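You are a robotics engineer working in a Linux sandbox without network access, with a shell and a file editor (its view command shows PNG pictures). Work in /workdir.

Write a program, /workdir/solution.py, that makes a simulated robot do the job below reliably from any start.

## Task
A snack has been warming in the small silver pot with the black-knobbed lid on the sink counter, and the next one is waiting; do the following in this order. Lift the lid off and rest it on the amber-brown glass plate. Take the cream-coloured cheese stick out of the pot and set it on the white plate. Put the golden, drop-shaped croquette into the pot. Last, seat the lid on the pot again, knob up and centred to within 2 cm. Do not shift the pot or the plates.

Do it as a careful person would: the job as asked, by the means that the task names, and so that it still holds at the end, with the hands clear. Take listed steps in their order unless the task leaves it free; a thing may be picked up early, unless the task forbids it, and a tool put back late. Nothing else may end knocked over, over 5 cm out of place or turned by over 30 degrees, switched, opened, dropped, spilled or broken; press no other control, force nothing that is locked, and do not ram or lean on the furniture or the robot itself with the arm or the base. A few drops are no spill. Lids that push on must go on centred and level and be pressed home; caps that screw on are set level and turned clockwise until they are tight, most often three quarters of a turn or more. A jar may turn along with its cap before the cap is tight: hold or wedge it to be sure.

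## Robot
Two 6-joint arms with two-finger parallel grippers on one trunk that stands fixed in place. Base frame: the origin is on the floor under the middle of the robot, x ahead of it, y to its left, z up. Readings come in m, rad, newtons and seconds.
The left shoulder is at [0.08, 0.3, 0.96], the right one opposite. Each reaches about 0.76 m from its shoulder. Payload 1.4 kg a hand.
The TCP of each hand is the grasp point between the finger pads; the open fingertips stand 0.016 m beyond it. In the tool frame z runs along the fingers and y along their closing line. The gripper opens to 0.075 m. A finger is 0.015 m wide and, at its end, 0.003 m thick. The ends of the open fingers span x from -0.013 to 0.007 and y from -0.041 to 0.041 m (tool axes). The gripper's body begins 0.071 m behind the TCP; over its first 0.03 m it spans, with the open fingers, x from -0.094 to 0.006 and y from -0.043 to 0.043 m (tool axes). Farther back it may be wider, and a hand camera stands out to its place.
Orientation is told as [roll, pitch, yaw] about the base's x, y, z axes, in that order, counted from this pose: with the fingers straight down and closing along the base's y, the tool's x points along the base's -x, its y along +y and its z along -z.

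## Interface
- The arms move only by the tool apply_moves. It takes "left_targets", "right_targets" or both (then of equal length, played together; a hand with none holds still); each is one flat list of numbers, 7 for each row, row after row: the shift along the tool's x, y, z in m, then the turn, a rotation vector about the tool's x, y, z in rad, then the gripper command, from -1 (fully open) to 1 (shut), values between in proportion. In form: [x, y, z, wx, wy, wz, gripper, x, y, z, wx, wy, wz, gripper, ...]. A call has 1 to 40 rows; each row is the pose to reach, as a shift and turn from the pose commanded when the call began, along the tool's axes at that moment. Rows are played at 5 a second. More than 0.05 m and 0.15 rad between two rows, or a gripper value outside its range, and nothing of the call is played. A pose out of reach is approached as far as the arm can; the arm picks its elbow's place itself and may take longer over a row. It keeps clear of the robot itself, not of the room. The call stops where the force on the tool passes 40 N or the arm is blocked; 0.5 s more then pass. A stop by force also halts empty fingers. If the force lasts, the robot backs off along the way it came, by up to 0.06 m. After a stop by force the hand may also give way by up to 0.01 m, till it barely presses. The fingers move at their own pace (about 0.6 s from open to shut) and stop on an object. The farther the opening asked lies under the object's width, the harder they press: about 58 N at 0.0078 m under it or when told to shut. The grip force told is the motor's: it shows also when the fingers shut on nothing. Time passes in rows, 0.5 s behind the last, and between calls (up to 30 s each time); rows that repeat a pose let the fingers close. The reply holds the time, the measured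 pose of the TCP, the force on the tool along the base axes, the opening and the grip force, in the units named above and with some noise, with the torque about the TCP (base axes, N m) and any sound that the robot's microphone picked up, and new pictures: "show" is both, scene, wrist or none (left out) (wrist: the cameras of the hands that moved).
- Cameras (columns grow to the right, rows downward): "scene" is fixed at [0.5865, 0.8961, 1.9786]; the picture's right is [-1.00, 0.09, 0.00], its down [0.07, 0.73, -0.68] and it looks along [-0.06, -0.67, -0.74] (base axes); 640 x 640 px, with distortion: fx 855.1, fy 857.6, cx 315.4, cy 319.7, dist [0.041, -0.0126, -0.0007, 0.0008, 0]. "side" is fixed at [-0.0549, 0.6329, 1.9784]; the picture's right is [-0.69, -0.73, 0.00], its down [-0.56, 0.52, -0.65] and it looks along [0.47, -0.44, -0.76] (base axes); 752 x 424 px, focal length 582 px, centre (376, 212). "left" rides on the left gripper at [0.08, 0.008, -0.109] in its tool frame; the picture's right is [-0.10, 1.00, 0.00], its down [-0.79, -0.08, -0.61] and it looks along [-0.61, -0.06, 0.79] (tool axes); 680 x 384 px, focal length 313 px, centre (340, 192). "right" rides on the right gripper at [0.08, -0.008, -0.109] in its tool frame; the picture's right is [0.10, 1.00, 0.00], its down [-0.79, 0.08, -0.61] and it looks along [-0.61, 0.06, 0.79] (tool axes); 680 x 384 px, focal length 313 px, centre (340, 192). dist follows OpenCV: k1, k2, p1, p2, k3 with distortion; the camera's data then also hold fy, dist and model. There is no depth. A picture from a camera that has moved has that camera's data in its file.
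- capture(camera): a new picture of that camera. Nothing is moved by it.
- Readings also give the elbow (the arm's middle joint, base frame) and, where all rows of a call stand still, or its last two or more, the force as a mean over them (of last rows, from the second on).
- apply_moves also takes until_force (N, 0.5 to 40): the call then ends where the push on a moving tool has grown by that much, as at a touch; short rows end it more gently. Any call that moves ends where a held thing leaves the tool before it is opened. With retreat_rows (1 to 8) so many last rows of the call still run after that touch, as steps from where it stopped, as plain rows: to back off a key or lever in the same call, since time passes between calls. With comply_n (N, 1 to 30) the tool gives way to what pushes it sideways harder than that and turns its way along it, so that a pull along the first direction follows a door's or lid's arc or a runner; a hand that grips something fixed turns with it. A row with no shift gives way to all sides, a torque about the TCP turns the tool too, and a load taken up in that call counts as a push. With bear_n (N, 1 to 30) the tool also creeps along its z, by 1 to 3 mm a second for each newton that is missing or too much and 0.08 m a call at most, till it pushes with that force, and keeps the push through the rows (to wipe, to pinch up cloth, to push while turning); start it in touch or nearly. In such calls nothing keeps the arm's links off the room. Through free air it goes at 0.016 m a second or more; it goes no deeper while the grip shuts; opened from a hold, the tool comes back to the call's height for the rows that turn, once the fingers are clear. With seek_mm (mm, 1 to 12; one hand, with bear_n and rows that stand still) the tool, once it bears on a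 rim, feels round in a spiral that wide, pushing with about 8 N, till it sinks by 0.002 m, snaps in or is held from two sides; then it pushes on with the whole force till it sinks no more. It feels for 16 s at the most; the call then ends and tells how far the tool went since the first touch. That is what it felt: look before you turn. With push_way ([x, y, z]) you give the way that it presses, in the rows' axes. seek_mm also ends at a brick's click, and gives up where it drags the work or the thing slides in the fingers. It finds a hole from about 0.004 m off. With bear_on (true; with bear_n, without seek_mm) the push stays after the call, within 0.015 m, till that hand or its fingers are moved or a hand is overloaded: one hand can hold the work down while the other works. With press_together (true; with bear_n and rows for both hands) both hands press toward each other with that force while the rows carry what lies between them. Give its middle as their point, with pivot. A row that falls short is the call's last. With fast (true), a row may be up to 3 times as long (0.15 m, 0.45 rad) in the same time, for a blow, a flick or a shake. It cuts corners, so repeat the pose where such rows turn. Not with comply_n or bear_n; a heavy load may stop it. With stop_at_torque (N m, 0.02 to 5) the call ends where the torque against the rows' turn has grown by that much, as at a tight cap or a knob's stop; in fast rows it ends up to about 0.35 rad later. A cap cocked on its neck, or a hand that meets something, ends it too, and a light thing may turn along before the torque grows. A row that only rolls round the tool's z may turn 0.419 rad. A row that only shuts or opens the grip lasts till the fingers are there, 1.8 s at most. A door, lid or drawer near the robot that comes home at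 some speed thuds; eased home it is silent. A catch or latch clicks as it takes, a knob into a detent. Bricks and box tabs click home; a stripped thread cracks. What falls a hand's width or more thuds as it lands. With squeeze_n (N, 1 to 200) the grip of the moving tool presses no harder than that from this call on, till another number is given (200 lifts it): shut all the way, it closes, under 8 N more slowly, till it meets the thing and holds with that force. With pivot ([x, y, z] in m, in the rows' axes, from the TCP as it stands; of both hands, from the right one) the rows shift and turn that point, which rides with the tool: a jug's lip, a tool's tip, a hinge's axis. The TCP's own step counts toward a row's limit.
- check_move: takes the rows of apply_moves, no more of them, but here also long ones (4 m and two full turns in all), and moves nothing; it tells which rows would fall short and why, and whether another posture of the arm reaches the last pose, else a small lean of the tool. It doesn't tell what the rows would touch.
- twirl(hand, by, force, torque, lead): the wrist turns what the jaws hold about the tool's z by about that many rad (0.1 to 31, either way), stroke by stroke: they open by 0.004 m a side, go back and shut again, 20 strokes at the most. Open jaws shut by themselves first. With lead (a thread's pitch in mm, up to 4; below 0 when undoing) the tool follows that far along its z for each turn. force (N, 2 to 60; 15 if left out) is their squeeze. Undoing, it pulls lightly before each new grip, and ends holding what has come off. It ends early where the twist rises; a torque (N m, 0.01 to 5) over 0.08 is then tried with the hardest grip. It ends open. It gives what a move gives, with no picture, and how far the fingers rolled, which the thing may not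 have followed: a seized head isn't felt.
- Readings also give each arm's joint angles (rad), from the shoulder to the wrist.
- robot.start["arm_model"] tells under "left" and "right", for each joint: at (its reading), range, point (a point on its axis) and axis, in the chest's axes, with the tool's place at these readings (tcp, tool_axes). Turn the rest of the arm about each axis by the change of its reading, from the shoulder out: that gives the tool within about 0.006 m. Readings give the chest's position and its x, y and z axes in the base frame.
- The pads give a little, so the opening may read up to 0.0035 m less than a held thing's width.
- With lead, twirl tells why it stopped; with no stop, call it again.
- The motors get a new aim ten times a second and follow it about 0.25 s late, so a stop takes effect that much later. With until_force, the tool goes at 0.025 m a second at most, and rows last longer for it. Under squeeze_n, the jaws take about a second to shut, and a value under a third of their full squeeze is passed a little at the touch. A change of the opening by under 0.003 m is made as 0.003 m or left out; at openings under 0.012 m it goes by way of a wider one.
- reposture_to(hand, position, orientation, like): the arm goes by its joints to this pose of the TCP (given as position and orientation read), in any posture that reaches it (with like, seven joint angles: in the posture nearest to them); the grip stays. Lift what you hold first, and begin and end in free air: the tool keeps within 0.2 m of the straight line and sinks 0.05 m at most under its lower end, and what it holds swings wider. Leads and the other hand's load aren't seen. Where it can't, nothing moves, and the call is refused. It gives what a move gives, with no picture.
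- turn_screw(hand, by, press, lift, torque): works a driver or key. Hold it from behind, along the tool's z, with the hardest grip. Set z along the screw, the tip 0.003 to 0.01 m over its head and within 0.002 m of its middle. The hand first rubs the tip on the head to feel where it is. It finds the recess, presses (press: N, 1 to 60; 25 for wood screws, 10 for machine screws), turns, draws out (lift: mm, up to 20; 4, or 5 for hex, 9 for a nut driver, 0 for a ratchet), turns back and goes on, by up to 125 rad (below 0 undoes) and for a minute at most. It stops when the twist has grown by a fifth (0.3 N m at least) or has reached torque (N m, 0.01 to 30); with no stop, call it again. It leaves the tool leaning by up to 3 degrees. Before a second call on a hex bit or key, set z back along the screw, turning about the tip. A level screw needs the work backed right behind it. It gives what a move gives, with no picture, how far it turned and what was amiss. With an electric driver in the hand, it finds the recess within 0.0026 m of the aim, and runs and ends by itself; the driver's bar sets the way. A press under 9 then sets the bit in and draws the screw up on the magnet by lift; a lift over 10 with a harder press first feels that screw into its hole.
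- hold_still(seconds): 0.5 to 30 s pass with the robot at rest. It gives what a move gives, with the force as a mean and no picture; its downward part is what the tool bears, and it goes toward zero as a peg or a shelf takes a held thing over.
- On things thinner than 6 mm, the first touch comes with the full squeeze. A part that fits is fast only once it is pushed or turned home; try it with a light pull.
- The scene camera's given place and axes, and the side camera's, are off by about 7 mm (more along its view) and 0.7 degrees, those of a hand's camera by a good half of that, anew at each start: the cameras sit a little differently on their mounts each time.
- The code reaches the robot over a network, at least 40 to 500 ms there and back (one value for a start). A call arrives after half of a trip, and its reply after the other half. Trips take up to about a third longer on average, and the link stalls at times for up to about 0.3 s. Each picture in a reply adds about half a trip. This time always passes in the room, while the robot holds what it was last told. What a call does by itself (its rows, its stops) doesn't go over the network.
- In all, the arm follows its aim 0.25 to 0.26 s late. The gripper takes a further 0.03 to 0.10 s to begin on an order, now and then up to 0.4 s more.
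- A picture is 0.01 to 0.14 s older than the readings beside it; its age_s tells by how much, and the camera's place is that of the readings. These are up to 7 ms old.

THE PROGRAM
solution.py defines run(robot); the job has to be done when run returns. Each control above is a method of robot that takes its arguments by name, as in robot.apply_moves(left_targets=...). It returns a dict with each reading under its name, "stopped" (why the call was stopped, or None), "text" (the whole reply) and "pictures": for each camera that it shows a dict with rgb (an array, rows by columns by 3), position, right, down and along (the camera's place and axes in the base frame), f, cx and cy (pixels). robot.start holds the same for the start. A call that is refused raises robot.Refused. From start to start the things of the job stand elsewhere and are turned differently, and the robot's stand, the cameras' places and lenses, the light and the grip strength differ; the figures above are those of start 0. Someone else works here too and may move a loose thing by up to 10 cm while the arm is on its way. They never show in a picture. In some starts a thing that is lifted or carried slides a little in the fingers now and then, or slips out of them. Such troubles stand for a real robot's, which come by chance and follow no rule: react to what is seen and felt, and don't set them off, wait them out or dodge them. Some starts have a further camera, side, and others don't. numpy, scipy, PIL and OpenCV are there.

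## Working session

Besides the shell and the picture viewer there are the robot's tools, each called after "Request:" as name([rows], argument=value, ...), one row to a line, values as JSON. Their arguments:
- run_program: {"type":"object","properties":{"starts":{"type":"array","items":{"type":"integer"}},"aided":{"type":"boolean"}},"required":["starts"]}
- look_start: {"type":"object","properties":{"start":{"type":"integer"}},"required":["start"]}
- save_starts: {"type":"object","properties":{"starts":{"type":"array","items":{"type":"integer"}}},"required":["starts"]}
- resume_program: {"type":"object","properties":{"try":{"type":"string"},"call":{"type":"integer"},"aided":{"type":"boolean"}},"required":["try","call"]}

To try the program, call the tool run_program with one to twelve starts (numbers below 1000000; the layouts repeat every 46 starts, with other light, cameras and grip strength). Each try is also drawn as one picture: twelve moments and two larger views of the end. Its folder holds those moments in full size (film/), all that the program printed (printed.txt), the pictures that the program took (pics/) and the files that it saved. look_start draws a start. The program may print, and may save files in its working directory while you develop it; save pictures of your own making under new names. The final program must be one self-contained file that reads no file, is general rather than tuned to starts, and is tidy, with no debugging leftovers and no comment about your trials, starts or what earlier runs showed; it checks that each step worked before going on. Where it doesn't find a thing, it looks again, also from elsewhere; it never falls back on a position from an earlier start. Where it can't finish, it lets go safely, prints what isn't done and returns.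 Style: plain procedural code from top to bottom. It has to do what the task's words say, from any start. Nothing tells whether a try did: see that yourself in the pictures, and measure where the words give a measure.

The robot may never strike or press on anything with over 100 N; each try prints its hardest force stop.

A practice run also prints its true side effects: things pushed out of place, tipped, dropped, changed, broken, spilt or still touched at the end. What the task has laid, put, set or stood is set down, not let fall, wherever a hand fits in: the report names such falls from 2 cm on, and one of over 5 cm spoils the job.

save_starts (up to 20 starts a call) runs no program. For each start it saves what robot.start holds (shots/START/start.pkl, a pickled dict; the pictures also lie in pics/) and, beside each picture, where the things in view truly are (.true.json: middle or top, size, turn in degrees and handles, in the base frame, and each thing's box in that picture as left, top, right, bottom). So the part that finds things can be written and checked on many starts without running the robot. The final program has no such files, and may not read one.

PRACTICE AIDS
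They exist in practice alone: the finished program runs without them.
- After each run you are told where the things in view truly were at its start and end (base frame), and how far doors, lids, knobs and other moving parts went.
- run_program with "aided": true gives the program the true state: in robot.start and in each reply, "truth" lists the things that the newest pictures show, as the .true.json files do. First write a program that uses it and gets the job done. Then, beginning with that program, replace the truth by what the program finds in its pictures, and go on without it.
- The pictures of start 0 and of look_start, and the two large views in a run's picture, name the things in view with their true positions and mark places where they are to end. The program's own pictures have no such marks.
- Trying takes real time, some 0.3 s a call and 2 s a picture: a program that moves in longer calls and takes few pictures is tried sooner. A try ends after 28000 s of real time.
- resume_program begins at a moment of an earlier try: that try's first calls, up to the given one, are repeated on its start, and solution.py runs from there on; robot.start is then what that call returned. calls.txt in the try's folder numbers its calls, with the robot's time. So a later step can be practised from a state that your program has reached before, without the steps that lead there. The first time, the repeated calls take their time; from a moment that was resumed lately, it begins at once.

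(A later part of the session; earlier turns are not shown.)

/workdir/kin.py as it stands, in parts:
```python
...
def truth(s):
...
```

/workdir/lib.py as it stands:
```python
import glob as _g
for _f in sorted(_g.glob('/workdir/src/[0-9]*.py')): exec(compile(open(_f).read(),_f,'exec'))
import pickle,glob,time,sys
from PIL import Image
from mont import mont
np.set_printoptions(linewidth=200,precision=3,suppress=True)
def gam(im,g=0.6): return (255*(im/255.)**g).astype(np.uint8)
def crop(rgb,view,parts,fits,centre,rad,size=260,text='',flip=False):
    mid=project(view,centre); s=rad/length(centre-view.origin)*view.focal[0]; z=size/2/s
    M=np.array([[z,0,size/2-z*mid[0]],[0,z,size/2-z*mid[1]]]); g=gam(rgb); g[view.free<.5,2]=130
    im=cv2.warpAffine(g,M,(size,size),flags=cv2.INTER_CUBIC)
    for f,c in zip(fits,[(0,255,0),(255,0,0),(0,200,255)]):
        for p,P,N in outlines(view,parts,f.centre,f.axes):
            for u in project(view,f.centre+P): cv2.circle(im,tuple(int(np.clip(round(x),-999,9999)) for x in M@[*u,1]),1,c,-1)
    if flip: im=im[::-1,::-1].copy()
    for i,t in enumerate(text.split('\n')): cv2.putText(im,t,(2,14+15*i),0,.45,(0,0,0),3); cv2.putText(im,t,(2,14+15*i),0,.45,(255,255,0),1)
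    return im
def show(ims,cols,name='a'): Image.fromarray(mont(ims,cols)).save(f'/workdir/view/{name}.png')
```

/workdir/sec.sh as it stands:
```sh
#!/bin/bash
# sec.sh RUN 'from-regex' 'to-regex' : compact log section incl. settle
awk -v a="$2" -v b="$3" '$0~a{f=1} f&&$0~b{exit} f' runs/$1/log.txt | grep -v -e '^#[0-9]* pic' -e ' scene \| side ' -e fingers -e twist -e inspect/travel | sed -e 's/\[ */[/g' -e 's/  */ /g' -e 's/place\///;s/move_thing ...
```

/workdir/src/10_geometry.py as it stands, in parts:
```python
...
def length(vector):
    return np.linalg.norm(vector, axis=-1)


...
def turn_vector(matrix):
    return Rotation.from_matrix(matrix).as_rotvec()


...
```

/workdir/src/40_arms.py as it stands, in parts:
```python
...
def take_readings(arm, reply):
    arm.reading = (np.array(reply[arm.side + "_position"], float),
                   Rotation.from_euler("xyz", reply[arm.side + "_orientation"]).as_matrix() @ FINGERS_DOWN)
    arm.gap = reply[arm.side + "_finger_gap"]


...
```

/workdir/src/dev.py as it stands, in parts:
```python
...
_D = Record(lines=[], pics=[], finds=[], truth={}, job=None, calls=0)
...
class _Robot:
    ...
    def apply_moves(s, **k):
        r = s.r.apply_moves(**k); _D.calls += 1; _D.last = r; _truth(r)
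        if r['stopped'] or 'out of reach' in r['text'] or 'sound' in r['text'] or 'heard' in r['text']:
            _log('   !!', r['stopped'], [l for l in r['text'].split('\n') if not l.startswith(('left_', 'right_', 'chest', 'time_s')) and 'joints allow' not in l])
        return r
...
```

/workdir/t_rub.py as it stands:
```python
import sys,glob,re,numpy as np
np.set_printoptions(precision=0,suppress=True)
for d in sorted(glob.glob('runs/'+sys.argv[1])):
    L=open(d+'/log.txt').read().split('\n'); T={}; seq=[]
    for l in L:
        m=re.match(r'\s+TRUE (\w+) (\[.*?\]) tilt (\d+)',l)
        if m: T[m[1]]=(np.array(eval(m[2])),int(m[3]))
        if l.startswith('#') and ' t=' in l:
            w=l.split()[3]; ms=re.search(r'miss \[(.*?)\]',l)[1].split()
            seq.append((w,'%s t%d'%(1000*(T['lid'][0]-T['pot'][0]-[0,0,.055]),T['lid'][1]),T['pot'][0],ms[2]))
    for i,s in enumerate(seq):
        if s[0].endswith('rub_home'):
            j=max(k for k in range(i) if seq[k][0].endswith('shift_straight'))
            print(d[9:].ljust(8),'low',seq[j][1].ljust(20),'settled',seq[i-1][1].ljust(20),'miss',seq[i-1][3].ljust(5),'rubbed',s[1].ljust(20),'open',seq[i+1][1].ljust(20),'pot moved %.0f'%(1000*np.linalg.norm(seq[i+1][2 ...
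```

```bash
cd /workdir && cat build.sh && cat > mkdrop.py <<'E'
import sys,numpy as np
from kin import truth
# usage: mkdrop.py layout:step:fraction ...   step 0..3
tab=[]
for a in sys.argv[1:]:
    s,step,fr=a.split(':'); T=truth(int(s)); c=lambda n:np.array(T[n]['centre'][:2])
    tab.append(([round(float(np.linalg.norm(c('pot')-c(n))),3) for n in ('croq','amber','white')],int(step),float(fr)))
open('src/devdrop.py','w').write(open('src/dev.py').read()+'''
_TAB = %r
_do_step, _play2 = do_step, play
_D.step, _D.drop = -1, None
def do_step(*a):
    if _D.step < 0:
        c = lambda n: np.array(_D.truth[n]['centre'][:2])
        key = [length(c('pot') - c(n)) for n in ('croquette', 'amber', 'white')]
        _D.drop = next((t[1:] for t in _TAB if abs(np.subtract(t[0], key)).max() < .003), None)
    _D.step += 1
    return _do_step(*a)
def play(job, arm, positions, axes, **o):
    if _D.drop and _D.drop[0] == _D.step and arm.load and length(positions[-1] - positions[0]) > .08:
        k = int(_D.drop[1] * len(positions)); _D.drop = None
        origin, frame = arm.command
        rows = np.column_stack([(positions - origin) @ frame, turn_vector(frame.T @ axes), np.ones(len(positions))])[:k + 2]
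        rows[k:, 6] = -0.7
        r = job.robot.apply_moves(**{arm.side + '_targets': rows.ravel().tolist()})
        r = job.robot.apply_moves(**{arm.side + '_targets': [0, 0, 0, 0, 0, 0, 1] * 3}); take_readings(arm, r)
        arm.command = arm.goal = positions[len(rows) - 1], axes[len(rows) - 1]
        raise RuntimeError('test drop')
    _play2(job, arm, positions, axes, **o)
'''%tab)
E
python3 mkdrop.py 1:0:0.3 2:0:0.42 4:0:0.55 6:1:0.25 7:1:0.36 9:1:0.45 13:1:0.6 18:2:0.55 29:2:0.7 32:2:0.8 34:3:0.55 35:3:0.7 && ./build.sh src/devdrop.py
```

```text
#!/bin/bash
cd /workdir; cat src/[0-9]*.py "$@" > solution.py; python -c "import ast;ast.parse(open('solution.py').read())" && wc -l solution.py
1407 solution.py
```

Request:
run_program(starts=[47,48,50,52,53,55,59,64,29,32,34,35], aided=true)

```text
start 47: the program ran to its end; ended at 366 s after 232 calls; force stops 0; side effects: none; picture: runs/018_start47/film.png
truly, at the start (base frame, m): small pot lid middle [0.582, -0.037, 1.022], turned -89.0 degrees; side plate middle [0.542, -0.275, 0.932], turned 177.0 degrees; curd cheese stick middle [0.581, -0.013, 0.961], turned -89.0 degrees; side plate middle [0.695, 0.309, 0.934], turned -57.0 degrees; chicken croquette middle [0.489, 0.148, 0.948], turned 137.0 degrees; small pot middle [0.581, -0.033, 0.958], turned 1.0 degrees; steel beaker middle [0.624, -0.208, 0.604], turned -89.0 degrees
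truly, at the end (base frame, m): small pot lid middle [0.592, -0.028, 1.018], turned -108.0 degrees; side plate middle [0.542, -0.275, 0.932], turned 177.0 degrees; curd cheese stick middle [0.681, 0.297, 0.964], turned -89.0 degrees; side plate middle [0.695, 0.309, 0.934], turned -57.0 degrees; chicken croquette middle [0.611, -0.017, 0.952], turned 117.0 degrees; small pot middle [0.582, -0.033, 0.958], turned 0.0 degrees
Setback: test drop.
Setback: stopped in row 4 (left hand): the held thing left the tool; the commanded pose is now the measured one.
The lid has to be taken once more to get to its place.
The lid has to be taken once more to get to its place.
Done.

start 48: the program ran to its end; ended at 340 s after 187 calls; force stops 0; side effects: serving plate was pushed out of place; picture: runs/018_start48/film.png
truly, at the start (base frame, m): small pot lid middle [0.57, -0.045, 1.022], turned -92.0 degrees; side plate middle [0.532, -0.326, 0.932], turned -111.0 degrees; curd cheese stick middle [0.571, -0.022, 0.961], turned -92.0 degrees; side plate middle [0.677, 0.221, 0.934], turned -32.0 degrees; chicken croquette middle [0.481, 0.116, 0.948], turned 43.0 degrees; small pot middle [0.57, -0.042, 0.958], turned -2.0 degrees; steel beaker middle [0.604, -0.218, 0.604], turned -92.0 degrees
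truly, at the end (base frame, m): small pot lid middle [0.57, -0.042, 1.013], turned -71.0 degrees; side plate middle [0.477, -0.551, 0.932], turned -113.0 degrees; curd cheese stick middle [0.676, 0.223, 0.964], turned -98.0 degrees; side plate middle [0.677, 0.221, 0.934], turned -32.0 degrees; chicken croquette middle [0.599, -0.027, 0.952], turned 28.0 degrees; small pot middle [0.572, -0.042, 0.958], turned 0.0 degrees
Setback: test drop.
Setback: stopped in row 9 (right hand): the held thing left the tool; the commanded pose is now the measured one.
Done.

start 50: the program ran to its end; ended at 230 s after 154 calls; force stops 0; side effects: none; picture: runs/018_start50/film.png
truly, at the start (base frame, m): small pot lid middle [0.554, -0.012, 1.022], turned -86.0 degrees; side plate middle [0.542, -0.273, 0.932], turned 122.0 degrees; curd cheese stick middle [0.552, 0.011, 0.961], turned -86.0 degrees; side plate middle [0.653, 0.26, 0.934], turned 100.0 degrees; chicken croquette middle [0.443, 0.172, 0.948], turned 117.0 degrees; small pot middle [0.553, -0.009, 0.958], turned 4.0 degrees; steel beaker middle [0.606, -0.181, 0.604], turned -86.0 degrees
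truly, at the end (base frame, m): small pot lid middle [0.552, -0.009, 1.013], turned -104.0 degrees; side plate middle [0.542, -0.273, 0.932], turned 122.0 degrees; curd cheese stick middle [0.649, 0.257, 0.964], turned -93.0 degrees; side plate middle [0.653, 0.26, 0.934], turned 100.0 degrees; chicken croquette middle [0.581, -0.023, 0.952], turned 102.0 degrees; small pot middle [0.553, -0.008, 0.958], turned 3.0 degrees
Setback: test drop.
Done.

start 52: the program ran to its end; ended at 272 s after 158 calls; force stops 0; side effects: none; picture: runs/018_start52/film.png
truly, at the start (base frame, m): small pot lid middle [0.604, -0.005, 1.022], turned -89.0 degrees; side plate middle [0.584, -0.238, 0.932], turned 88.0 degrees; curd cheese stick middle [0.604, 0.018, 0.961], turned -89.0 degrees; side plate middle [0.637, 0.357, 0.934], turned -154.0 degrees; chicken croquette middle [0.524, 0.138, 0.948], turned -59.0 degrees; small pot middle [0.604, -0.002, 0.958], turned 1.0 degrees; steel beaker middle [0.645, -0.177, 0.604], turned -89.0 degrees; drinking glass middle [0.817, -0.323, 0.97], turned -89.0 degrees; enamel pot middle [0.646, -0.182, 0.56], turned -84.0 degrees; drinking glass middle [0.816, -0.207, 0.97], turned -89.0 degrees; glass tray middle [0.836, -0.265, 0.93], turned -89.0 degrees
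truly, at the end (base frame, m): small pot lid middle [0.601, -0.003, 1.013], turned -87.0 degrees; side plate middle [0.584, -0.238, 0.932], turned 88.0 degrees; curd cheese stick middle [0.632, 0.361, 0.964], turned -84.0 degrees; side plate middle [0.637, 0.357, 0.934], turned -154.0 degrees; chicken croquette middle [0.631, 0.013, 0.952], turned -74.0 degrees; small pot middle [0.603, -0.002, 0.958], turned 0.0 degrees
Setback: test drop.
Done.

start 53: the program ran to its end; ended at 501 s after 173 calls; force stops 0; side effects: cheese stick was dropped, not set down; curd cheese stick was let fall 6 cm into its place; picture: runs/018_start53/film.png
truly, at the start (base frame, m): small pot lid middle [0.586, -0.082, 1.022], turned -93.0 degrees; side plate middle [0.531, -0.271, 0.932], turned -9.0 degrees; curd cheese stick middle [0.587, -0.058, 0.961], turned -93.0 degrees; side plate middle [0.679, 0.132, 0.934], turned 133.0 degrees; chicken croquette middle [0.505, 0.153, 0.948], turned -176.0 degrees; small pot middle [0.586, -0.078, 0.958], turned -3.0 degrees; steel beaker middle [0.616, -0.255, 0.604], turned -93.0 degrees
truly, at the end (base frame, m): small pot lid middle [0.53, -0.271, 0.955], turned -106.0 degrees; side plate middle [0.531, -0.271, 0.932], turned -9.0 degrees; curd cheese stick middle [0.587, -0.102, 0.939], turned 92.0 degrees; side plate middle [0.679, 0.132, 0.934], turned 133.0 degrees; chicken croquette middle [0.505, 0.153, 0.948], turned -176.0 degrees; small pot middle [0.586, -0.079, 0.958], turned -4.0 degrees
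Setback: test drop.
Setback: the cheese stick is not where it was expected.
Setback: the cheese stick is not where it was expected.
Setback: the cheese stick is not where it was expected.
Setback: the cheese stick is not where it was expected.
Setback: the cheese stick is not where it was expected.
s.append(find(view, thing.parts, np.append(near[:2], height), (radius, depth), ways, thing.slack))
                ~~~~^^^^^^^^^^^^^^^^^^^^^^^^^^^^^^^^^^^^^^^^^^^^^^^^^^^^^^^^^^^^^^^^^^^^^^^^^^^^^^^^^^^^
  File "solution.py", line 1359, in find
    if _time.process_time() > 240: raise SystemError('CPU guard')
                                   ^^^^^^^^^^^^^^^^^^^^^^^^^^^^^^
SystemError: CPU guard

start 55: the program ran to its end; ended at 271 s after 164 calls; force stops 0; side effects: none; picture: runs/018_start55/film.png
truly, at the start (base frame, m): small pot lid middle [0.572, -0.042, 1.022], turned -87.0 degrees; side plate middle [0.565, -0.281, 0.932], turned 94.0 degrees; curd cheese stick middle [0.57, -0.018, 0.961], turned -87.0 degrees; side plate middle [0.648, 0.274, 0.934], turned 71.0 degrees; chicken croquette middle [0.479, 0.218, 0.948], turned 169.0 degrees; small pot middle [0.571, -0.039, 0.958], turned 3.0 degrees; steel beaker middle [0.62, -0.211, 0.604], turned -87.0 degrees
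truly, at the end (base frame, m): small pot lid middle [0.571, -0.038, 1.013], turned -74.0 degrees; side plate middle [0.565, -0.281, 0.932], turned 94.0 degrees; curd cheese stick middle [0.645, 0.272, 0.943], turned -93.0 degrees; side plate middle [0.648, 0.274, 0.934], turned 71.0 degrees; chicken croquette middle [0.599, -0.056, 0.952], turned 147.0 degrees; small pot middle [0.572, -0.039, 0.958], turned 4.0 degrees
Setback: test drop.
Done.

start 59: the program ran to its end; ended at 286 s after 161 calls; force stops 0; side effects: none; picture: runs/018_start59/film.png
truly, at the start (base frame, m): small pot lid middle [0.573, 0.041, 1.022], turned -89.0 degrees; side plate middle [0.561, -0.244, 0.932], turned 108.0 degrees; curd cheese stick middle [0.573, 0.064, 0.961], turned -89.0 degrees; side plate middle [0.673, 0.248, 0.934], turned -175.0 degrees; chicken croquette middle [0.483, 0.28, 0.948], turned -149.0 degrees; small pot middle [0.573, 0.044, 0.958], turned 1.0 degrees
truly, at the end (base frame, m): small pot lid middle [0.572, 0.043, 1.013], turned -92.0 degrees; side plate middle [0.561, -0.244, 0.932], turned 108.0 degrees; curd cheese stick middle [0.672, 0.25, 0.943], turned -95.0 degrees; side plate middle [0.673, 0.249, 0.934], turned -175.0 degrees; chicken croquette middle [0.6, 0.03, 0.952], turned -173.0 degrees; small pot middle [0.573, 0.044, 0.958], turned 2.0 degrees
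Setback: test drop.
Done.

start 64: the program ran to its end; ended at 280 s after 163 calls; force stops 0; side effects: none; picture: runs/018_start64/film.png
truly, at the start (base frame, m): small pot lid middle [0.49, -0.042, 1.022], turned -94.0 degrees; side plate middle [0.447, -0.298, 0.932], turned 86.0 degrees; curd cheese stick middle [0.491, -0.018, 0.961], turned -94.0 degrees; side plate middle [0.636, 0.255, 0.934], turned 150.0 degrees; chicken croquette middle [0.41, 0.077, 0.948], turned -20.0 degrees; small pot middle [0.49, -0.039, 0.958], turned -4.0 degrees; drinking glass middle [0.677, -0.376, 0.97], turned -94.0 degrees
truly, at the end (base frame, m): small pot lid middle [0.489, -0.039, 1.013], turned -92.0 degrees; side plate middle [0.447, -0.298, 0.932], turned 86.0 degrees; curd cheese stick middle [0.616, 0.255, 0.964], turned -94.0 degrees; side plate middle [0.636, 0.255, 0.934], turned 150.0 degrees; chicken croquette middle [0.498, -0.041, 0.944], turned 86.0 degrees; small pot middle [0.491, -0.038, 0.958], turned -4.0 degrees; drinking glass middle [0.677, -0.376, 0.97], turned -94.0 degrees; drinking glass middle [0.685, -0.26, 0.97], turned -94.0 degrees
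Setback: test drop.
Setback: the croquette is not where it was expected.
Done.

start 29: the program ran to its end; ended at 262 s after 145 calls; force stops 0; side effects: none; picture: runs/018_start29/film.png
truly, at the start (base frame, m): small pot lid middle [0.571, -0.02, 1.022], turned -86.0 degrees; side plate middle [0.555, -0.247, 0.932], turned -94.0 degrees; curd cheese stick middle [0.57, 0.004, 0.961], turned -86.0 degrees; side plate middle [0.681, 0.326, 0.934], turned -115.0 degrees; chicken croquette middle [0.475, 0.27, 0.948], turned 18.0 degrees; small pot middle [0.571, -0.017, 0.958], turned 4.0 degrees; steel beaker middle [0.622, -0.189, 0.604], turned -86.0 degrees
truly, at the end (base frame, m): small pot lid middle [0.571, -0.017, 1.013], turned -71.0 degrees; side plate middle [0.555, -0.247, 0.932], turned -95.0 degrees; curd cheese stick middle [0.68, 0.324, 0.964], turned -88.0 degrees; side plate middle [0.681, 0.326, 0.934], turned -115.0 degrees; small pot middle [0.573, -0.017, 0.958], turned 5.0 degrees
Setback: test drop.
The lid has to be taken once more to get to its place.
Done.

start 32: the program ran to its end; ended at 384 s after 196 calls; force stops 0; side effects: none; picture: runs/018_start32/film.png
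truly, at the start (base frame, m): small pot lid middle [0.55, -0.017, 1.022], turned -86.0 degrees; side plate middle [0.548, -0.255, 0.932], turned 82.0 degrees; curd cheese stick middle [0.549, 0.006, 0.961], turned -86.0 degrees; side plate middle [0.671, 0.197, 0.934], turned 20.0 degrees; chicken croquette middle [0.462, 0.106, 0.948], turned 162.0 degrees; small pot middle [0.55, -0.014, 0.958], turned 4.0 degrees; steel beaker middle [0.602, -0.186, 0.604], turned -86.0 degrees
truly, at the end (base frame, m): small pot lid middle [0.53, -0.022, 1.019], turned -95.0 degrees; side plate middle [0.548, -0.255, 0.932], turned 82.0 degrees; curd cheese stick middle [0.668, 0.2, 0.964], turned -101.0 degrees; side plate middle [0.671, 0.197, 0.934], turned 20.0 degrees; chicken croquette middle [0.587, -0.032, 0.951], turned 166.0 degrees; small pot middle [0.551, -0.015, 0.958], turned 5.0 degrees
Setback: test drop.
The lid has to be taken once more to get to its place.
The lid has to be taken once more to get to its place.
The lid has to be taken once more to get to its place.
Done.

start 34: the program ran to its end; ended at 243 s after 158 calls; force stops 0; side effects: none; picture: runs/018_start34/film.png
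truly, at the start (base frame, m): small pot lid middle [0.589, -0.033, 1.022], turned -90.0 degrees; side plate middle [0.547, -0.292, 0.932], turned -99.0 degrees; curd cheese stick middle [0.589, -0.01, 0.961], turned -90.0 degrees; side plate middle [0.644, 0.28, 0.934], turned 177.0 degrees; chicken croquette middle [0.505, 0.099, 0.948], turned 97.0 degrees; small pot middle [0.589, -0.03, 0.958], turned 0.0 degrees; steel beaker middle [0.628, -0.205, 0.604], turned -90.0 degrees
truly, at the end (base frame, m): small pot lid middle [0.587, -0.03, 1.013], turned -99.0 degrees; side plate middle [0.548, -0.291, 0.932], turned -99.0 degrees; curd cheese stick middle [0.641, 0.279, 0.964], turned -92.0 degrees; side plate middle [0.644, 0.28, 0.934], turned 177.0 degrees; small pot middle [0.589, -0.03, 0.958], turned 0.0 degrees
Setback: test drop.
Done.

start 35: the program ran to its end; ended at 246 s after 142 calls; force stops 0; side effects: none; picture: runs/018_start35/film.png
truly, at the start (base frame, m): small pot lid middle [0.594, -0.021, 1.022], turned -91.0 degrees; side plate middle [0.56, -0.231, 0.932], turned -21.0 degrees; curd cheese stick middle [0.594, 0.003, 0.961], turned -91.0 degrees; side plate middle [0.691, 0.317, 0.934], turned -115.0 degrees; chicken croquette middle [0.516, 0.305, 0.948], turned 63.0 degrees; small pot middle [0.594, -0.018, 0.958], turned -1.0 degrees
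truly, at the end (base frame, m): small pot lid middle [0.593, -0.018, 1.013], turned -87.0 degrees; side plate middle [0.56, -0.231, 0.932], turned -21.0 degrees; curd cheese stick middle [0.672, 0.3, 0.964], turned -88.0 degrees; side plate middle [0.691, 0.317, 0.934], turned -115.0 degrees; chicken croquette middle [0.625, -0.036, 0.952], turned 33.0 degrees; small pot middle [0.595, -0.018, 0.958], turned 0.0 degrees
Setback: test drop.
Done.
```

```bash
cd /workdir && python3 t_rub.py '018_start[34][27]'; ./sec.sh 018_start32 'plan lid -> pot' 'SAY Done' | grep -E 'find|SAY|plan|TRUE pot|rub' | grep -v 'r0.14' | cut -c1-130; grep -E 'fingers|twist' runs/018_start32/log.txt | cut -c1-100
```

```text
start32  low [ 1. -5.  5.] t0     settled [ 1. -4.  5.] t1     miss 4.4   rubbed [-1. -2.  4.] t2     open [-1. -2.  3.] t2     pot moved 1
start32  low [16. -1.  5.] t1     settled [17.  0.  5.] t2     miss 10.1  rubbed [18. -1.  6.] t1     open [15.  0.  5.] t6     pot moved 0
start32  low [-17.  -7.   6.] t0  settled [-18.  -4.   7.] t1  miss 3.5   rubbed [-19.  -4.   6.] t1  open [-16.  -3.   5.] t8  pot moved 0
start32  low [-18.  -4.   6.] t0  settled [-18.  -5.   7.] t2  miss 3.4   rubbed [-21.  -7.   6.] t1  open [-21.  -7.   6.] t0  pot moved 0
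start47  low [2. 0. 5.] t1        settled [ 0. -1.  4.] t2     miss 5.2   rubbed [ 2. -1.  5.] t1     open [ 2. -1.  3.] t2     pot moved 1
start47  low [-10. -10.   6.] t1  settled [-10. -10.   7.] t1  miss 5.9   rubbed [-9. -9.  6.] t0     open [-9. -7.  5.] t5     pot moved 0
start47  low [13.  6.  6.] t1     settled [9. 5. 5.] t3        miss 6.5   rubbed [11.  6.  5.] t2     open [10.  5.  5.] t5     pot moved 1
 plan lid -> pot right cost 1.7 pitch 44 grip 0.036 handles 4
 find55 pic37 right pot 0.78/1.00 [0.5568 -0.0235 0.9215] axis [0. 0. 1.] r0.05 err [6.9 -9.4 1. ]
 find56 pic38 right pot 0.74/0.92 [0.5567 -0.0229 0.9212] axis [-0. -0. 1.] r0.05 err [6.6 -9. 0.7]
 find59 pic41 left pot 0.68/1.00 [0.541 -0.0144 0.9146] axis [0.03 -0.01 1. ] r0.05 err [-7.9 -0.7 -5.9]
 find60 pic42 right lid 0.71/1.00 [0.5481 -0.2597 0.9375] axis [0.02 0. 1. ] r0.05 err [2.4 -5.7 0. ]
 plan lid -> pot right cost 1.6 pitch 44 grip 0.036 handles 4
 find61 pic43 right lid 0.64/0.80 [0.5495 -0.2584 0.9346] axis [0.02 -0. 1. ] r0.03 err [3.8 -4.4 -2.9]
 find64 pic46 left pot 0.71/0.73 [0.5555 -0.0218 0.9199] axis [0.03 -0.01 1. ] r0.13 err [6.8 -8.3 -0.6]
 find65 pic47 right lid 0.63/0.76 [0.5559 -0.0242 1.019 ] axis [-0.01 -0. 1. ] r0.01 err [5.8 -4.3 -0.5]
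 find66 pic47 right pot 0.08/0.04 [0.556 -0.0222 0.9202] axis [-0. 0.02 1. ] r0.01 err [5.9 -7.5 -0.3]
 TRUE pot [0.551, -0.014, 0.958] tilt 0 yaw 4.0 
 TRUE pot [0.551, -0.015, 0.958] tilt 0 yaw 4.0 
#122 t=233 r rub_home 26 at [0.5525 -0.0259 1.038 ] pitch 46 miss [1.3 0. 3.8] gap 0.0326 36.9
 find67 pic48 right lid 0.58/1.00 [0.5555 -0.024 0.9994] axis [-0. 0.04 1. ] r0.05 err [5.4 -6.3 0.9]
 find68 pic48 right pot 0.28/0.29 [0.5575 -0.0206 0.9187] axis [-0.03 -0.02 1. ] r0.04 err [5.2 -6.6 -1.9]
SAY The lid has to be taken once more to get to its place.
 plan lid -> pot left cost 2.3 pitch 48 grip 0.036 handles 4
 find69 pic49 left lid 0.71/1.00 [0.5371 -0.0275 1.0013] axis [0.02 0.05 1. ] r0.05 err [-12.6 -9.6 2.7]
 plan lid -> pot left cost 2.0 pitch 48 grip 0.036 handles 4
 find70 pic50 left lid 0.73/0.83 [0.5393 -0.0273 1.0045] axis [0.02 0.05 1. ] r0.03 err [-10.4 -9.5 6. ]
 find71 pic51 left lid 0.67/0.68 [0.5541 -0.0235 1.0171] axis [0. -0. 1.] r0.01 err [-9.9 -8.6 4.6]
 find72 pic51 left pot 0.01/0.01 [0.5564 -0.0228 0.92 ] axis [-0.01 -0. 1. ] r0.01 err [5.1 -7.9 -0.5]
#144 t=279 l rub_home 26 at [0.5533 -0.0219 1.0456] pitch 49 miss [1.7 -2.2 10.7] gap 0.0326 39.0
 find73 pic52 left lid 0.74/1.00 [0.5555 -0.0246 1.0035] axis [-0.09 0.01 1. ] r0.05 err [-12. -8.5 2.9]
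 find74 pic52 left pot 0.73/0.37 [0.5385 -0.0237 0.9218] axis [0.01 -0.01 1. ] r0.04 err [-12. -9.1 1.3]
SAY The lid has to be taken once more to get to its place.
 plan lid -> pot right cost 2.0 pitch 48 grip 0.036 handles 4
 find75 pic53 right lid 0.66/1.00 [0.5728 -0.0223 1.0011] axis [-0.1 0.02 0.99] r0.05 err [5. -6. 0.6]
 plan lid -> pot right cost 2.1 pitch 52 grip 0.036 handles 4
 find76 pic54 right lid 0.62/0.74 [0.5752 -0.023 0.9986] axis [-0.11 0.01 0.99] r0.03 err [7.3 -6.8 -2. ]
 find77 pic55 right lid 0.64/0.79 [0.5396 -0.0285 1.0075] axis [0.03 0.03 1. ] r0.01 err [5.2 -4. -1. ]
 find78 pic55 right pot 0.03/0.06 [0.5388 -0.0238 0.9218] axis [0.01 -0. 1. ] r0.01 err [-11.7 -8.9 1.3]
#168 t=328 r rub_home 26 at [0.5347 -0.0277 1.0404] pitch 49 miss [0.4 -1.3 3.5] gap 0.033 37.5
 find79 pic56 right lid 0.59/1.00 [0.5396 -0.0248 1.0009] axis [0.13 0.04 0.99] r0.05 err [7. -6.2 0.3]
 find80 pic56 right pot 0.31/0.21 [0.5565 -0.0213 0.922 ] axis [0.03 -0. 1. ] r0.04 err [6.5 -6.4 1.5]
SAY The lid has to be taken once more to get to its place.
 plan lid -> pot right cost 2.3 pitch 44 grip 0.036 handles 4
 find81 pic57 right lid 0.62/1.00 [0.5388 -0.0251 1.0013] axis [0.14 0.04 0.99] r0.05 err [6.3 -6.4 0.6]
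 plan lid -> pot right cost 2.3 pitch 44 grip 0.036 handles 4
 find82 pic58 right lid 0.52/0.74 [0.5396 -0.026 0.9993] axis [0.13 0.03 0.99] r0.03 err [6.9 -7.5 -1.3]
 find83 pic59 right lid 0.62/0.93 [0.5398 -0.0237 1.0118] axis [0.01 0.02 1. ] r0.01 err [6.1 -4.5 -1.7]
 find84 pic59 right pot 0.16/0.13 [0.5392 -0.0234 0.9223] axis [0.08 0.01 1. ] r0.01 err [-8.9 -7.9 1.7]
#191 t=372 r rub_home 26 at [0.5318 -0.029 1.038 ] pitch 52 miss [-2. -2.1 3. ] gap 0.033 37.1
 find85 pic60 right lid 0.58/1.00 [0.538 -0.0274 1.0008] axis [-0.03 -0.01 1. ] r0.05 err [7.4 -5.5 -0.7]
 find86 pic60 right pot 0.28/0.35 [0.5156 -0.0298 0.921 ] axis [-0.05 -0.02 1. ] r0.04 err [-37.4 -15.4 0.4]
    find8 pic2 right fingers 0.61/1.00 [-0.003  -0.0039 -0.0004] axis [0. 0. 1.] r0.01 0.2s
    twist right [ 0.2 -2.9 -0.3]
    find10 pic3 right fingers 0.72/1.00 [-0.0029 -0.004  -0.0002] axis [0. 0. 1.] r0.01 0.2s
    twist right [ 0.6 -3.   0.4]
    find12 pic6 left fingers 0.73/1.00 [ 0.0039 -0.0024 -0.0004] axis [ 0. -0.  1.] r0.01 0.2s
    find16 pic7 right fingers 0.62/1.00 [-0.0033 -0.004  -0.0004] axis [0. 0. 1.] r0.01 0.2s
    find19 pic11 left fingers 0.72/1.00 [ 0.0039 -0.0023 -0.0004] axis [ 0. -0.  1.] r0.01 0.2s
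    find24 pic13 right fingers 0.74/1.00 [-0.0031 -0.004  -0.0003] axis [0. 0. 1.] r0.01 0.2s
    find26 pic14 left fingers 0.55/1.00 [ 0.0041 -0.0023 -0.0006] axis [ 0. -0.  1.] r0.01 0.2s
    twist left [ 0.3  2.7 -0.3]
    find28 pic15 left fingers 0.51/1.00 [ 0.0041 -0.0023 -0.0003] axis [ 0. -0.  1.] r0.01 0.2s
    twist left [1.8 3.  2.2]
    find30 pic18 right fingers 0.75/1.00 [-0.0033 -0.0041 -0.0007] axis [0. 0. 1.] r0.01 0.2s
    find34 pic19 left fingers 0.72/1.00 [ 0.004  -0.0024 -0.0004] axis [ 0. -0.  1.] r0.01 0.2s
    twist left [1.8 3.2 2.3]
    twist left [2.  3.4 2.6]
    twist left [1.9 3.4 2.7]
    twist left [1.7 3.5 2.4]
    twist right [ 0.6 -2.8  0.3]
    twist right [ 0.8 -2.7  0.4]
    twist right [ 0.8 -2.6  0.4]
    twist right [ 0.7 -2.5  0.4]
```

```bash
cd /workdir && cat t_finds.py | head -40; cat pics.py
```

```text
# t_finds.py PATTERN [redo]: summary of logged finds against truth by (who, name, camera kind)
from pics import *
from multiprocessing import Pool
import collections
OFF={'lid':.0175,'pot':.038,'croquette':.01,'stick':-.0005,'amber':-.010,'white':-.011}
redo=len(sys.argv)>2
def one(r):
    D=loadrun(r.split('/')[1]); out=[]; things=new_things()
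    for i,f in enumerate(D['finds']):
        p=D['pics'][f['pic']]
        if f['name'] not in OFF or f['name'] not in p['truth'] or len(f['axes'])>4: continue
        who=f['who'].split('/'); w=[x for x in who if x not in('seek','find')][-1]
        if w in('seek_widely',): continue
        T=np.array(p['truth'][f['name']]['centre']); g=f['found']; t=0
        if length((f['near']-T)[:2])>f['spread'][0]+.012: continue
        if redo:
            t=time.process_time(); th=getattr(things,f['name']); g=find(view_of(D,f),th.parts,f['near'],f['spread'],f['axes'],f['lean']); t=time.process_time()-t
        e=1000*(g.centre+OFF[f['name']]*g.axes[:,2]-T)
        out.append((r.split('/')[1],i,w,f['name'],'hand' if p['arm'] else 'fixed',g.score,g.shown,e,f['found'].score,t))
    return out
if __name__=='__main__':
    with Pool(2) as P: R=sum(P.map(one,sorted(glob.glob('runs/'+sys.argv[1])),1),[])
    G=collections.defaultdict(list)
    for r in R: G[r[2:5]].append(r)
    for k in sorted(G):
        s=np.array([r[5] for r in G[k]]); print(k,len(s),'score pct',np.percentile(s,[0,10,50]).round(2),'t %.2f'%np.mean([r[9] for r in G[k]]),'| low:',' '.join(f'{r[0][9:]}:f{r[1]}:{r[5]:.2f}/{r[6]:.1f}/{length(r[7]):.0f}' for r in G[k] if r[5]<.5 and k[0]!='watch')[:400], '| wrong:',' '.join(f'{r[0][9:]}:f{r[1]}:{r[5]:.2f}/{length(r[7]):.0f}' for r in G[k] if r[5]>.4 and length(r[7][:2])>28)[:300])
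    if redo: print('better',sum(r[5]>r[8]+.08 for r in R),'worse',[(r[0],r[1]) for r in R if r[5]<r[8]-.08])
from lib import *
def loadrun(r):
    D=pickle.load(open(glob.glob(f'runs/{r}')[0]+'/log.pkl','rb'))
    for p in D['pics']: p['pic']['rgb']=cv2.imdecode(p['pic']['rgb'],1)
    return D
def view_of(D,f):
    v=new_view(D['pics'][f['pic']]['pic']); v.origin,v.axes=f['origin'],f['cam_axes']; v.free=np.float32(np.unpackbits(f['free'])[:v.free.size].reshape(v.free.shape)); return v
if __name__=='__main__':
    ims=[]
    for a in sys.argv[1:]:
        if '_' in a: D=loadrun(a); continue
        if a[0]=='f':
            f=D['finds'][int(a[1:])]; th=getattr(new_things(),f['name']); p=D['pics'][f['pic']]
            ims.append(crop(p['pic']['rgb'],view_of(D,f),th.parts,[f['found']],f['found'].centre,.075 if f['name'] in('stick','croquette') else .125,400,f"{a} {f['name']} {f['found'].score:.2f}",p['camera'] in('left','right'))); continue
        p=D['pics'][int(a)]; im=gam(p['pic']['rgb'],.7)
        if p['camera'] in('left','right'): im=im[::-1,::-1].copy()
        cv2.putText(im,a+' '+p['camera'],(4,18),0,.6,(255,255,0),2); ims.append(im)
    show(ims,min(len(ims),3 if ims[0].shape[1]>500 else 5))
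```

```bash
cd /workdir && ./sec.sh 018_start48 'pick/set_opening' 'plan cheese' | grep -v -e 'r0.14' -e settle | sed -e 's/ \[\[.*//' | cut -c1-140 | head -70
```

```text
#20 t=40 r pick/set_opening 10 at [0.5675 -0.059 1.0433] pitch 44 miss [-0.1 0. -0.2] lead [2. -0.2 -0.7] gap 0.0325 33.7
 TRUE lid [0.569, -0.047, 1.048] tilt 8 yaw -92.0
#21 t=42 r pick/shift_straight 5 at [0.5658 -0.0599 1.0691] pitch 46 miss [-1.7 -0.9 -0.2] gap 0.0325 33.4
 TRUE lid [0.553, -0.182, 0.944] tilt 0 yaw -88.0
 TRUE stick [0.571, -0.021, 0.961] tilt 0 yaw -92.0 
 TRUE pot [0.57, -0.041, 0.958] tilt 0 yaw -2.0 
 TRUE lid [0.554, -0.182, 0.943] tilt 0 yaw -88.0
SAY Setback: test drop.
#24 t=50 r do_step/recover/set_opening 6 at [0.5491 -0.1839 1.0572] pitch 43 miss [0.3 0.8 -5.8] gap 0.0 0.1
#25 t=53 r recover/let_go/set_opening 5 at [0.549 -0.1839 1.0572] pitch 43 miss [0.2 0.8 -5.8] gap 0.0748 0.1
#26 t=55 r let_go/withdraw/shift_straight 10 at [0.5161 -0.1899 1.1152] pitch 42 miss [2.2 -0.2 -6.3] gap 0.0748 0.1
 find20 pic9 right lid 0.55/0.85 [0.5505 -0.1867 0.9302] axis [0.01 -0.01 1. ] r0.05 err [-3.4 -4.8 4.7]
 plan lid -> amber plate right cost 1.3 pitch 24 grip 0.036 handles 176
 find22 pic10 right amber 0.84/1.00 [0.5307 -0.3313 0.9421] axis [-0. -0.01 1. ] r0.05 err [-1.2 -5.2 -0.4]
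 find24 pic11 right amber 0.72/0.93 [0.5316 -0.3307 0.9414] axis [-0.02 0.01 1. ] r0.05 err [-0.2 -4.7 -1.1]
 find28 pic14 left amber 0.14/0.24 [0.5424 -0.3137 0.9296] axis [0.01 0.01 1. ] r0.05 err [10.3 12.2 -12.9]
 find30 pic15 right pot 0.79/1.00 [0.5696 -0.0479 0.9224] axis [0.01 -0.01 1. ] r0.05 err [-0.2 -7.2 1.9]
 find32 pic16 right pot 0.73/0.95 [0.5712 -0.0492 0.922 ] axis [-0. -0.01 1. ] r0.05 err [1.2 -8.6 1.5]
 find34 pic17 right lid 0.60/1.00 [0.5533 -0.1888 0.9273] axis [0. 0.01 1. ] r0.05 err [-0.6 -6.7 1.8]
 plan lid -> amber plate right cost 1.6 pitch 32 grip 0.036 handles 176
#42 t=78 r pick/approach/travel 4 at [0.5205 -0.1953 1.0118] pitch 32 miss [-3.2 0. 1.6] gap 0.0468 0.0
 find35 pic18 right lid 0.62/0.79 [0.5535 -0.1891 0.927 ] axis [-0. 0. 1.] r0.03 err [-0.5 -7. 1.5]
#44 t=81 r pick/shift_straight 8 at [0.5484 -0.1895 0.9745] pitch 32 miss [-1.1 0.4 5. ] gap 0.0468 0.0
#46 t=86 r pick/set_opening 10 at [0.5496 -0.1894 0.9687] pitch 32 miss [0.1 0.5 1.2] lead [0.5 -0.2 -2. ] gap 0.0323 34.1
 TRUE lid [0.55, -0.181, 0.964] tilt 1 yaw -88.0
 TRUE amber [0.532, -0.329, 0.938] tilt 7 yaw -112.0 
#47 t=88 r pick/shift_straight 5 at [0.5465 -0.1887 0.9899] pitch 32 miss [-3.1 0.7 -4.8] gap 0.0323 33.7
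 TRUE lid [0.532, -0.316, 0.97] tilt 4 yaw -104.0
 TRUE amber [0.511, -0.453, 0.941] tilt 10 yaw -113.0 
#48 t=91 r travel 11 at [0.5266 -0.3225 0.9954] pitch 30 miss [-1.6 7.5 -9.6] gap 0.0323 33.5
 TRUE amber [0.51, -0.458, 0.94] tilt 9 yaw -113.0 
 TRUE amber [0.51, -0.459, 0.939] tilt 8 yaw -113.0 
 TRUE lid [0.516, -0.445, 0.979] tilt 7 yaw -119.0
 TRUE amber [0.477, -0.554, 0.951] tilt 22 yaw -118.0 
#52 t=96 r travel 10 at [0.51 -0.4493 1.0058] pitch 31 miss [-1.4 7.7 0.7] gap 0.0323 33.0
 TRUE lid [0.516, -0.446, 0.978] tilt 7 yaw -119.0
 TRUE amber [0.477, -0.554, 0.951] tilt 21 yaw -118.0 
 TRUE amber [0.476, -0.554, 0.951] tilt 21 yaw -118.0 
 find41 pic25 right lid 0.50/0.64 [0.5161 -0.4488 0.9614] axis [-0.09 -0.07 0.99] r0.01 err [-1.5 -4. 0.8]
 find42 pic25 right amber 0.00/0.19 [0.515 -0.458 0.9421] axis [-0. 0. 1.] r0.01 err [39.1 96. -19.4]
 TRUE lid [0.513, -0.452, 0.975] tilt 3 yaw -120.0
 TRUE amber [0.474, -0.557, 0.953] tilt 24 yaw -116.0 
#57 t=100 r travel 3 at [0.5099 -0.4526 1.0023] pitch 27 miss [-2.4 3.7 -4.3] gap 0.0323 33.6
 TRUE lid [0.512, -0.45, 0.955] tilt 3 yaw -120.0
 TRUE amber [0.474, -0.554, 0.942] tilt 11 yaw -114.0 
#58 t=102 r lower/shift_straight 4 at [0.509 -0.4515 0.9827] pitch 26 miss [-3.3 4.8 -7.9] gap 0.0323 33.0
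 TRUE lid [0.513, -0.451, 0.952] tilt 3 yaw -119.0
 TRUE amber [0.475, -0.553, 0.941] tilt 10 yaw -114.0 
 TRUE lid [0.514, -0.452, 0.951] tilt 3 yaw -119.0
 TRUE amber [0.475, -0.553, 0.94] tilt 9 yaw -114.0 
 TRUE lid [0.515, -0.453, 0.952] tilt 3 yaw -119.0
 TRUE amber [0.474, -0.554, 0.941] tilt 10 yaw -113.0 
 TRUE lid [0.515, -0.453, 0.951] tilt 3 yaw -119.0
 TRUE amber [0.472, -0.554, 0.94] tilt 9 yaw -112.0 
 TRUE lid [0.515, -0.452, 0.944] tilt 0 yaw -119.0
 TRUE amber [0.472, -0.554, 0.937] tilt 6 yaw -112.0 
#63 t=110 r let_go/set_opening 5 at [0.5144 -0.4577 0.9853] pitch 27 miss [2.2 -1.6 2.6] lead [3. -4. 8.1] gap 0.0745 0.0
#64 t=112 r let_go/withdraw/shift_straight 11 at [0.4941 -0.4484 1.0547] pitch 27 miss [0.6 -0.3 -1.5] gap 0.0745 0.2
 find44 pic26 right lid 0.52/1.00 [0.5137 -0.4539 0.9279] axis [0.01 0.01 1. ] r0.05 err [-1.2 -1.8 1.4]
```

```bash
cd /workdir && ./sec.sh 018_start53 'test drop' 'lookouts' | cut -c1-150; grep -E 'pic[0-9]+ (left|right|scene|side) [a-z_/]+$' runs/018_start53/log.txt | sed -n 24,36p; python3 pics.py 018_start53 23 24 25 26
```

```text
SAY Setback: test drop.
#58 t=92 l do_step/recover/set_opening 6 at [0.6055 -0.0102 1.0859] pitch 60 miss [1.1 -0.9 -7.4] gap 0.0 0.0
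#59 t=94 l recover/let_go/set_opening 5 at [0.6052 -0.0103 1.0853] pitch 60 miss [0.8 -1. -8. ] gap 0.0746 0.0
#60 t=96 l let_go/withdraw/shift_straight 10 at [0.5641 0.0005 1.1334] pitch 59 miss [5.2 -0.5 -6.2] gap 0.0746 0.1
#61 t=100 l take_turn/park/travel 17 at [0.2625 0.2998 1.1018] pitch 32 miss [2.4 -0.2 1.9] gap 0.0746 0.1
 find42 pic23 right stick 0.02/1.00 [0.569 0.0177 0.945 ] axis [-0.12 0.06 0.99] yaw -4 r0.05 err [-18. 119.7 6. ]
 find43 pic23 right stick 0.24/0.64 [0.596 0.1204 0.9651] axis [-0. -0. 1.] yaw 1 r0.14 err [9. 222.4 26.1]
 find44 pic23 right stick 0.22/1.00 [0.5591 0.1035 0.9395] axis [0.25 0.97 -0. ] yaw -15 r0.14 err [-27.9 205.5 0.5]
 find45 pic23 right stick 0.17/0.37 [0.5237 -0.097 0.9613] axis [-0. 0. 1.] yaw 10 r0.04 err [-63.3 5. 22.3]
 find46 pic23 right stick 0.49/0.57 [0.5792 -0.099 0.9444] axis [-0.24 0.97 0.03] yaw -8 r0.04 err [-7.8 3. 5.4]
 find47 pic23 right stick 0.37/0.47 [0.5525 -0.0949 0.9628] axis [-0.71 0. 0.7 ] yaw 8 r0.04 err [-34.5 7.1 23.8]
 find49 pic24 right stick 0.34/0.45 [0.5824 -0.1049 0.9441] axis [-0.23 0.97 0.04] yaw 2 r0.05 err [-4.6 -2.9 5.1]
 find50 pic24 right stick 0.18/0.72 [0.5291 -0.23 0.9594] axis [0. 0.01 1. ] yaw 13 r0.14 err [-57.9 -128. 20.4]
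 find51 pic24 right stick 0.26/0.83 [0.5628 0.0264 0.9401] axis [1. 0. -0.01] yaw -1 r0.14 err [-24.2 128.4 1.1]
 find52 pic24 right stick 0.18/0.43 [0.5348 -0.11 0.9617] axis [-0. -0. 1.] yaw 6 r0.04 err [-52.2 -8. 22.7]
 find53 pic24 right stick 0.29/0.49 [0.5777 -0.091 0.9446] axis [-0.25 0.97 0.01] yaw -10 r0.04 err [-9.3 11. 5.6]
 find54 pic24 right stick 0.26/0.41 [0.555 -0.108 0.9621] axis [-0.71 -0. 0.7 ] yaw 8 r0.04 err [-32. -6. 23.1]
SAY Setback: the cheese stick is not where it was expected.
#66 t=125 r recover/let_go/set_opening 5 at [0.4811 -0.1271 1.0601] pitch 26 miss [1.2 1.9 -6.8] gap 0.0748 0.0
#67 t=128 r let_go/withdraw/shift_straight 10 at [0.4602 -0.1357 1.1333] pitch 34 miss [-0.5 -0.7 1.9] gap 0.0748 0.1
#63 pic23 right check_outcome/inspect/sight
#65 pic24 right check_outcome/inspect/sight
#69 pic25 scene locate/lookouts/fixed_views
#70 pic26 side locate/lookouts/fixed_views
#72 pic27 left move_thing/locate/lookouts
#75 pic28 right move_thing/locate/lookouts
#78 pic29 left move_thing/locate/lookouts
#81 pic30 right move_thing/locate/lookouts
#84 pic31 left move_thing/locate/lookouts
#87 pic32 right move_thing/locate/lookouts
#90 pic33 left move_thing/locate/lookouts
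#93 pic34 right move_thing/locate/lookouts
#96 pic35 right check_outcome/inspect/sight
```

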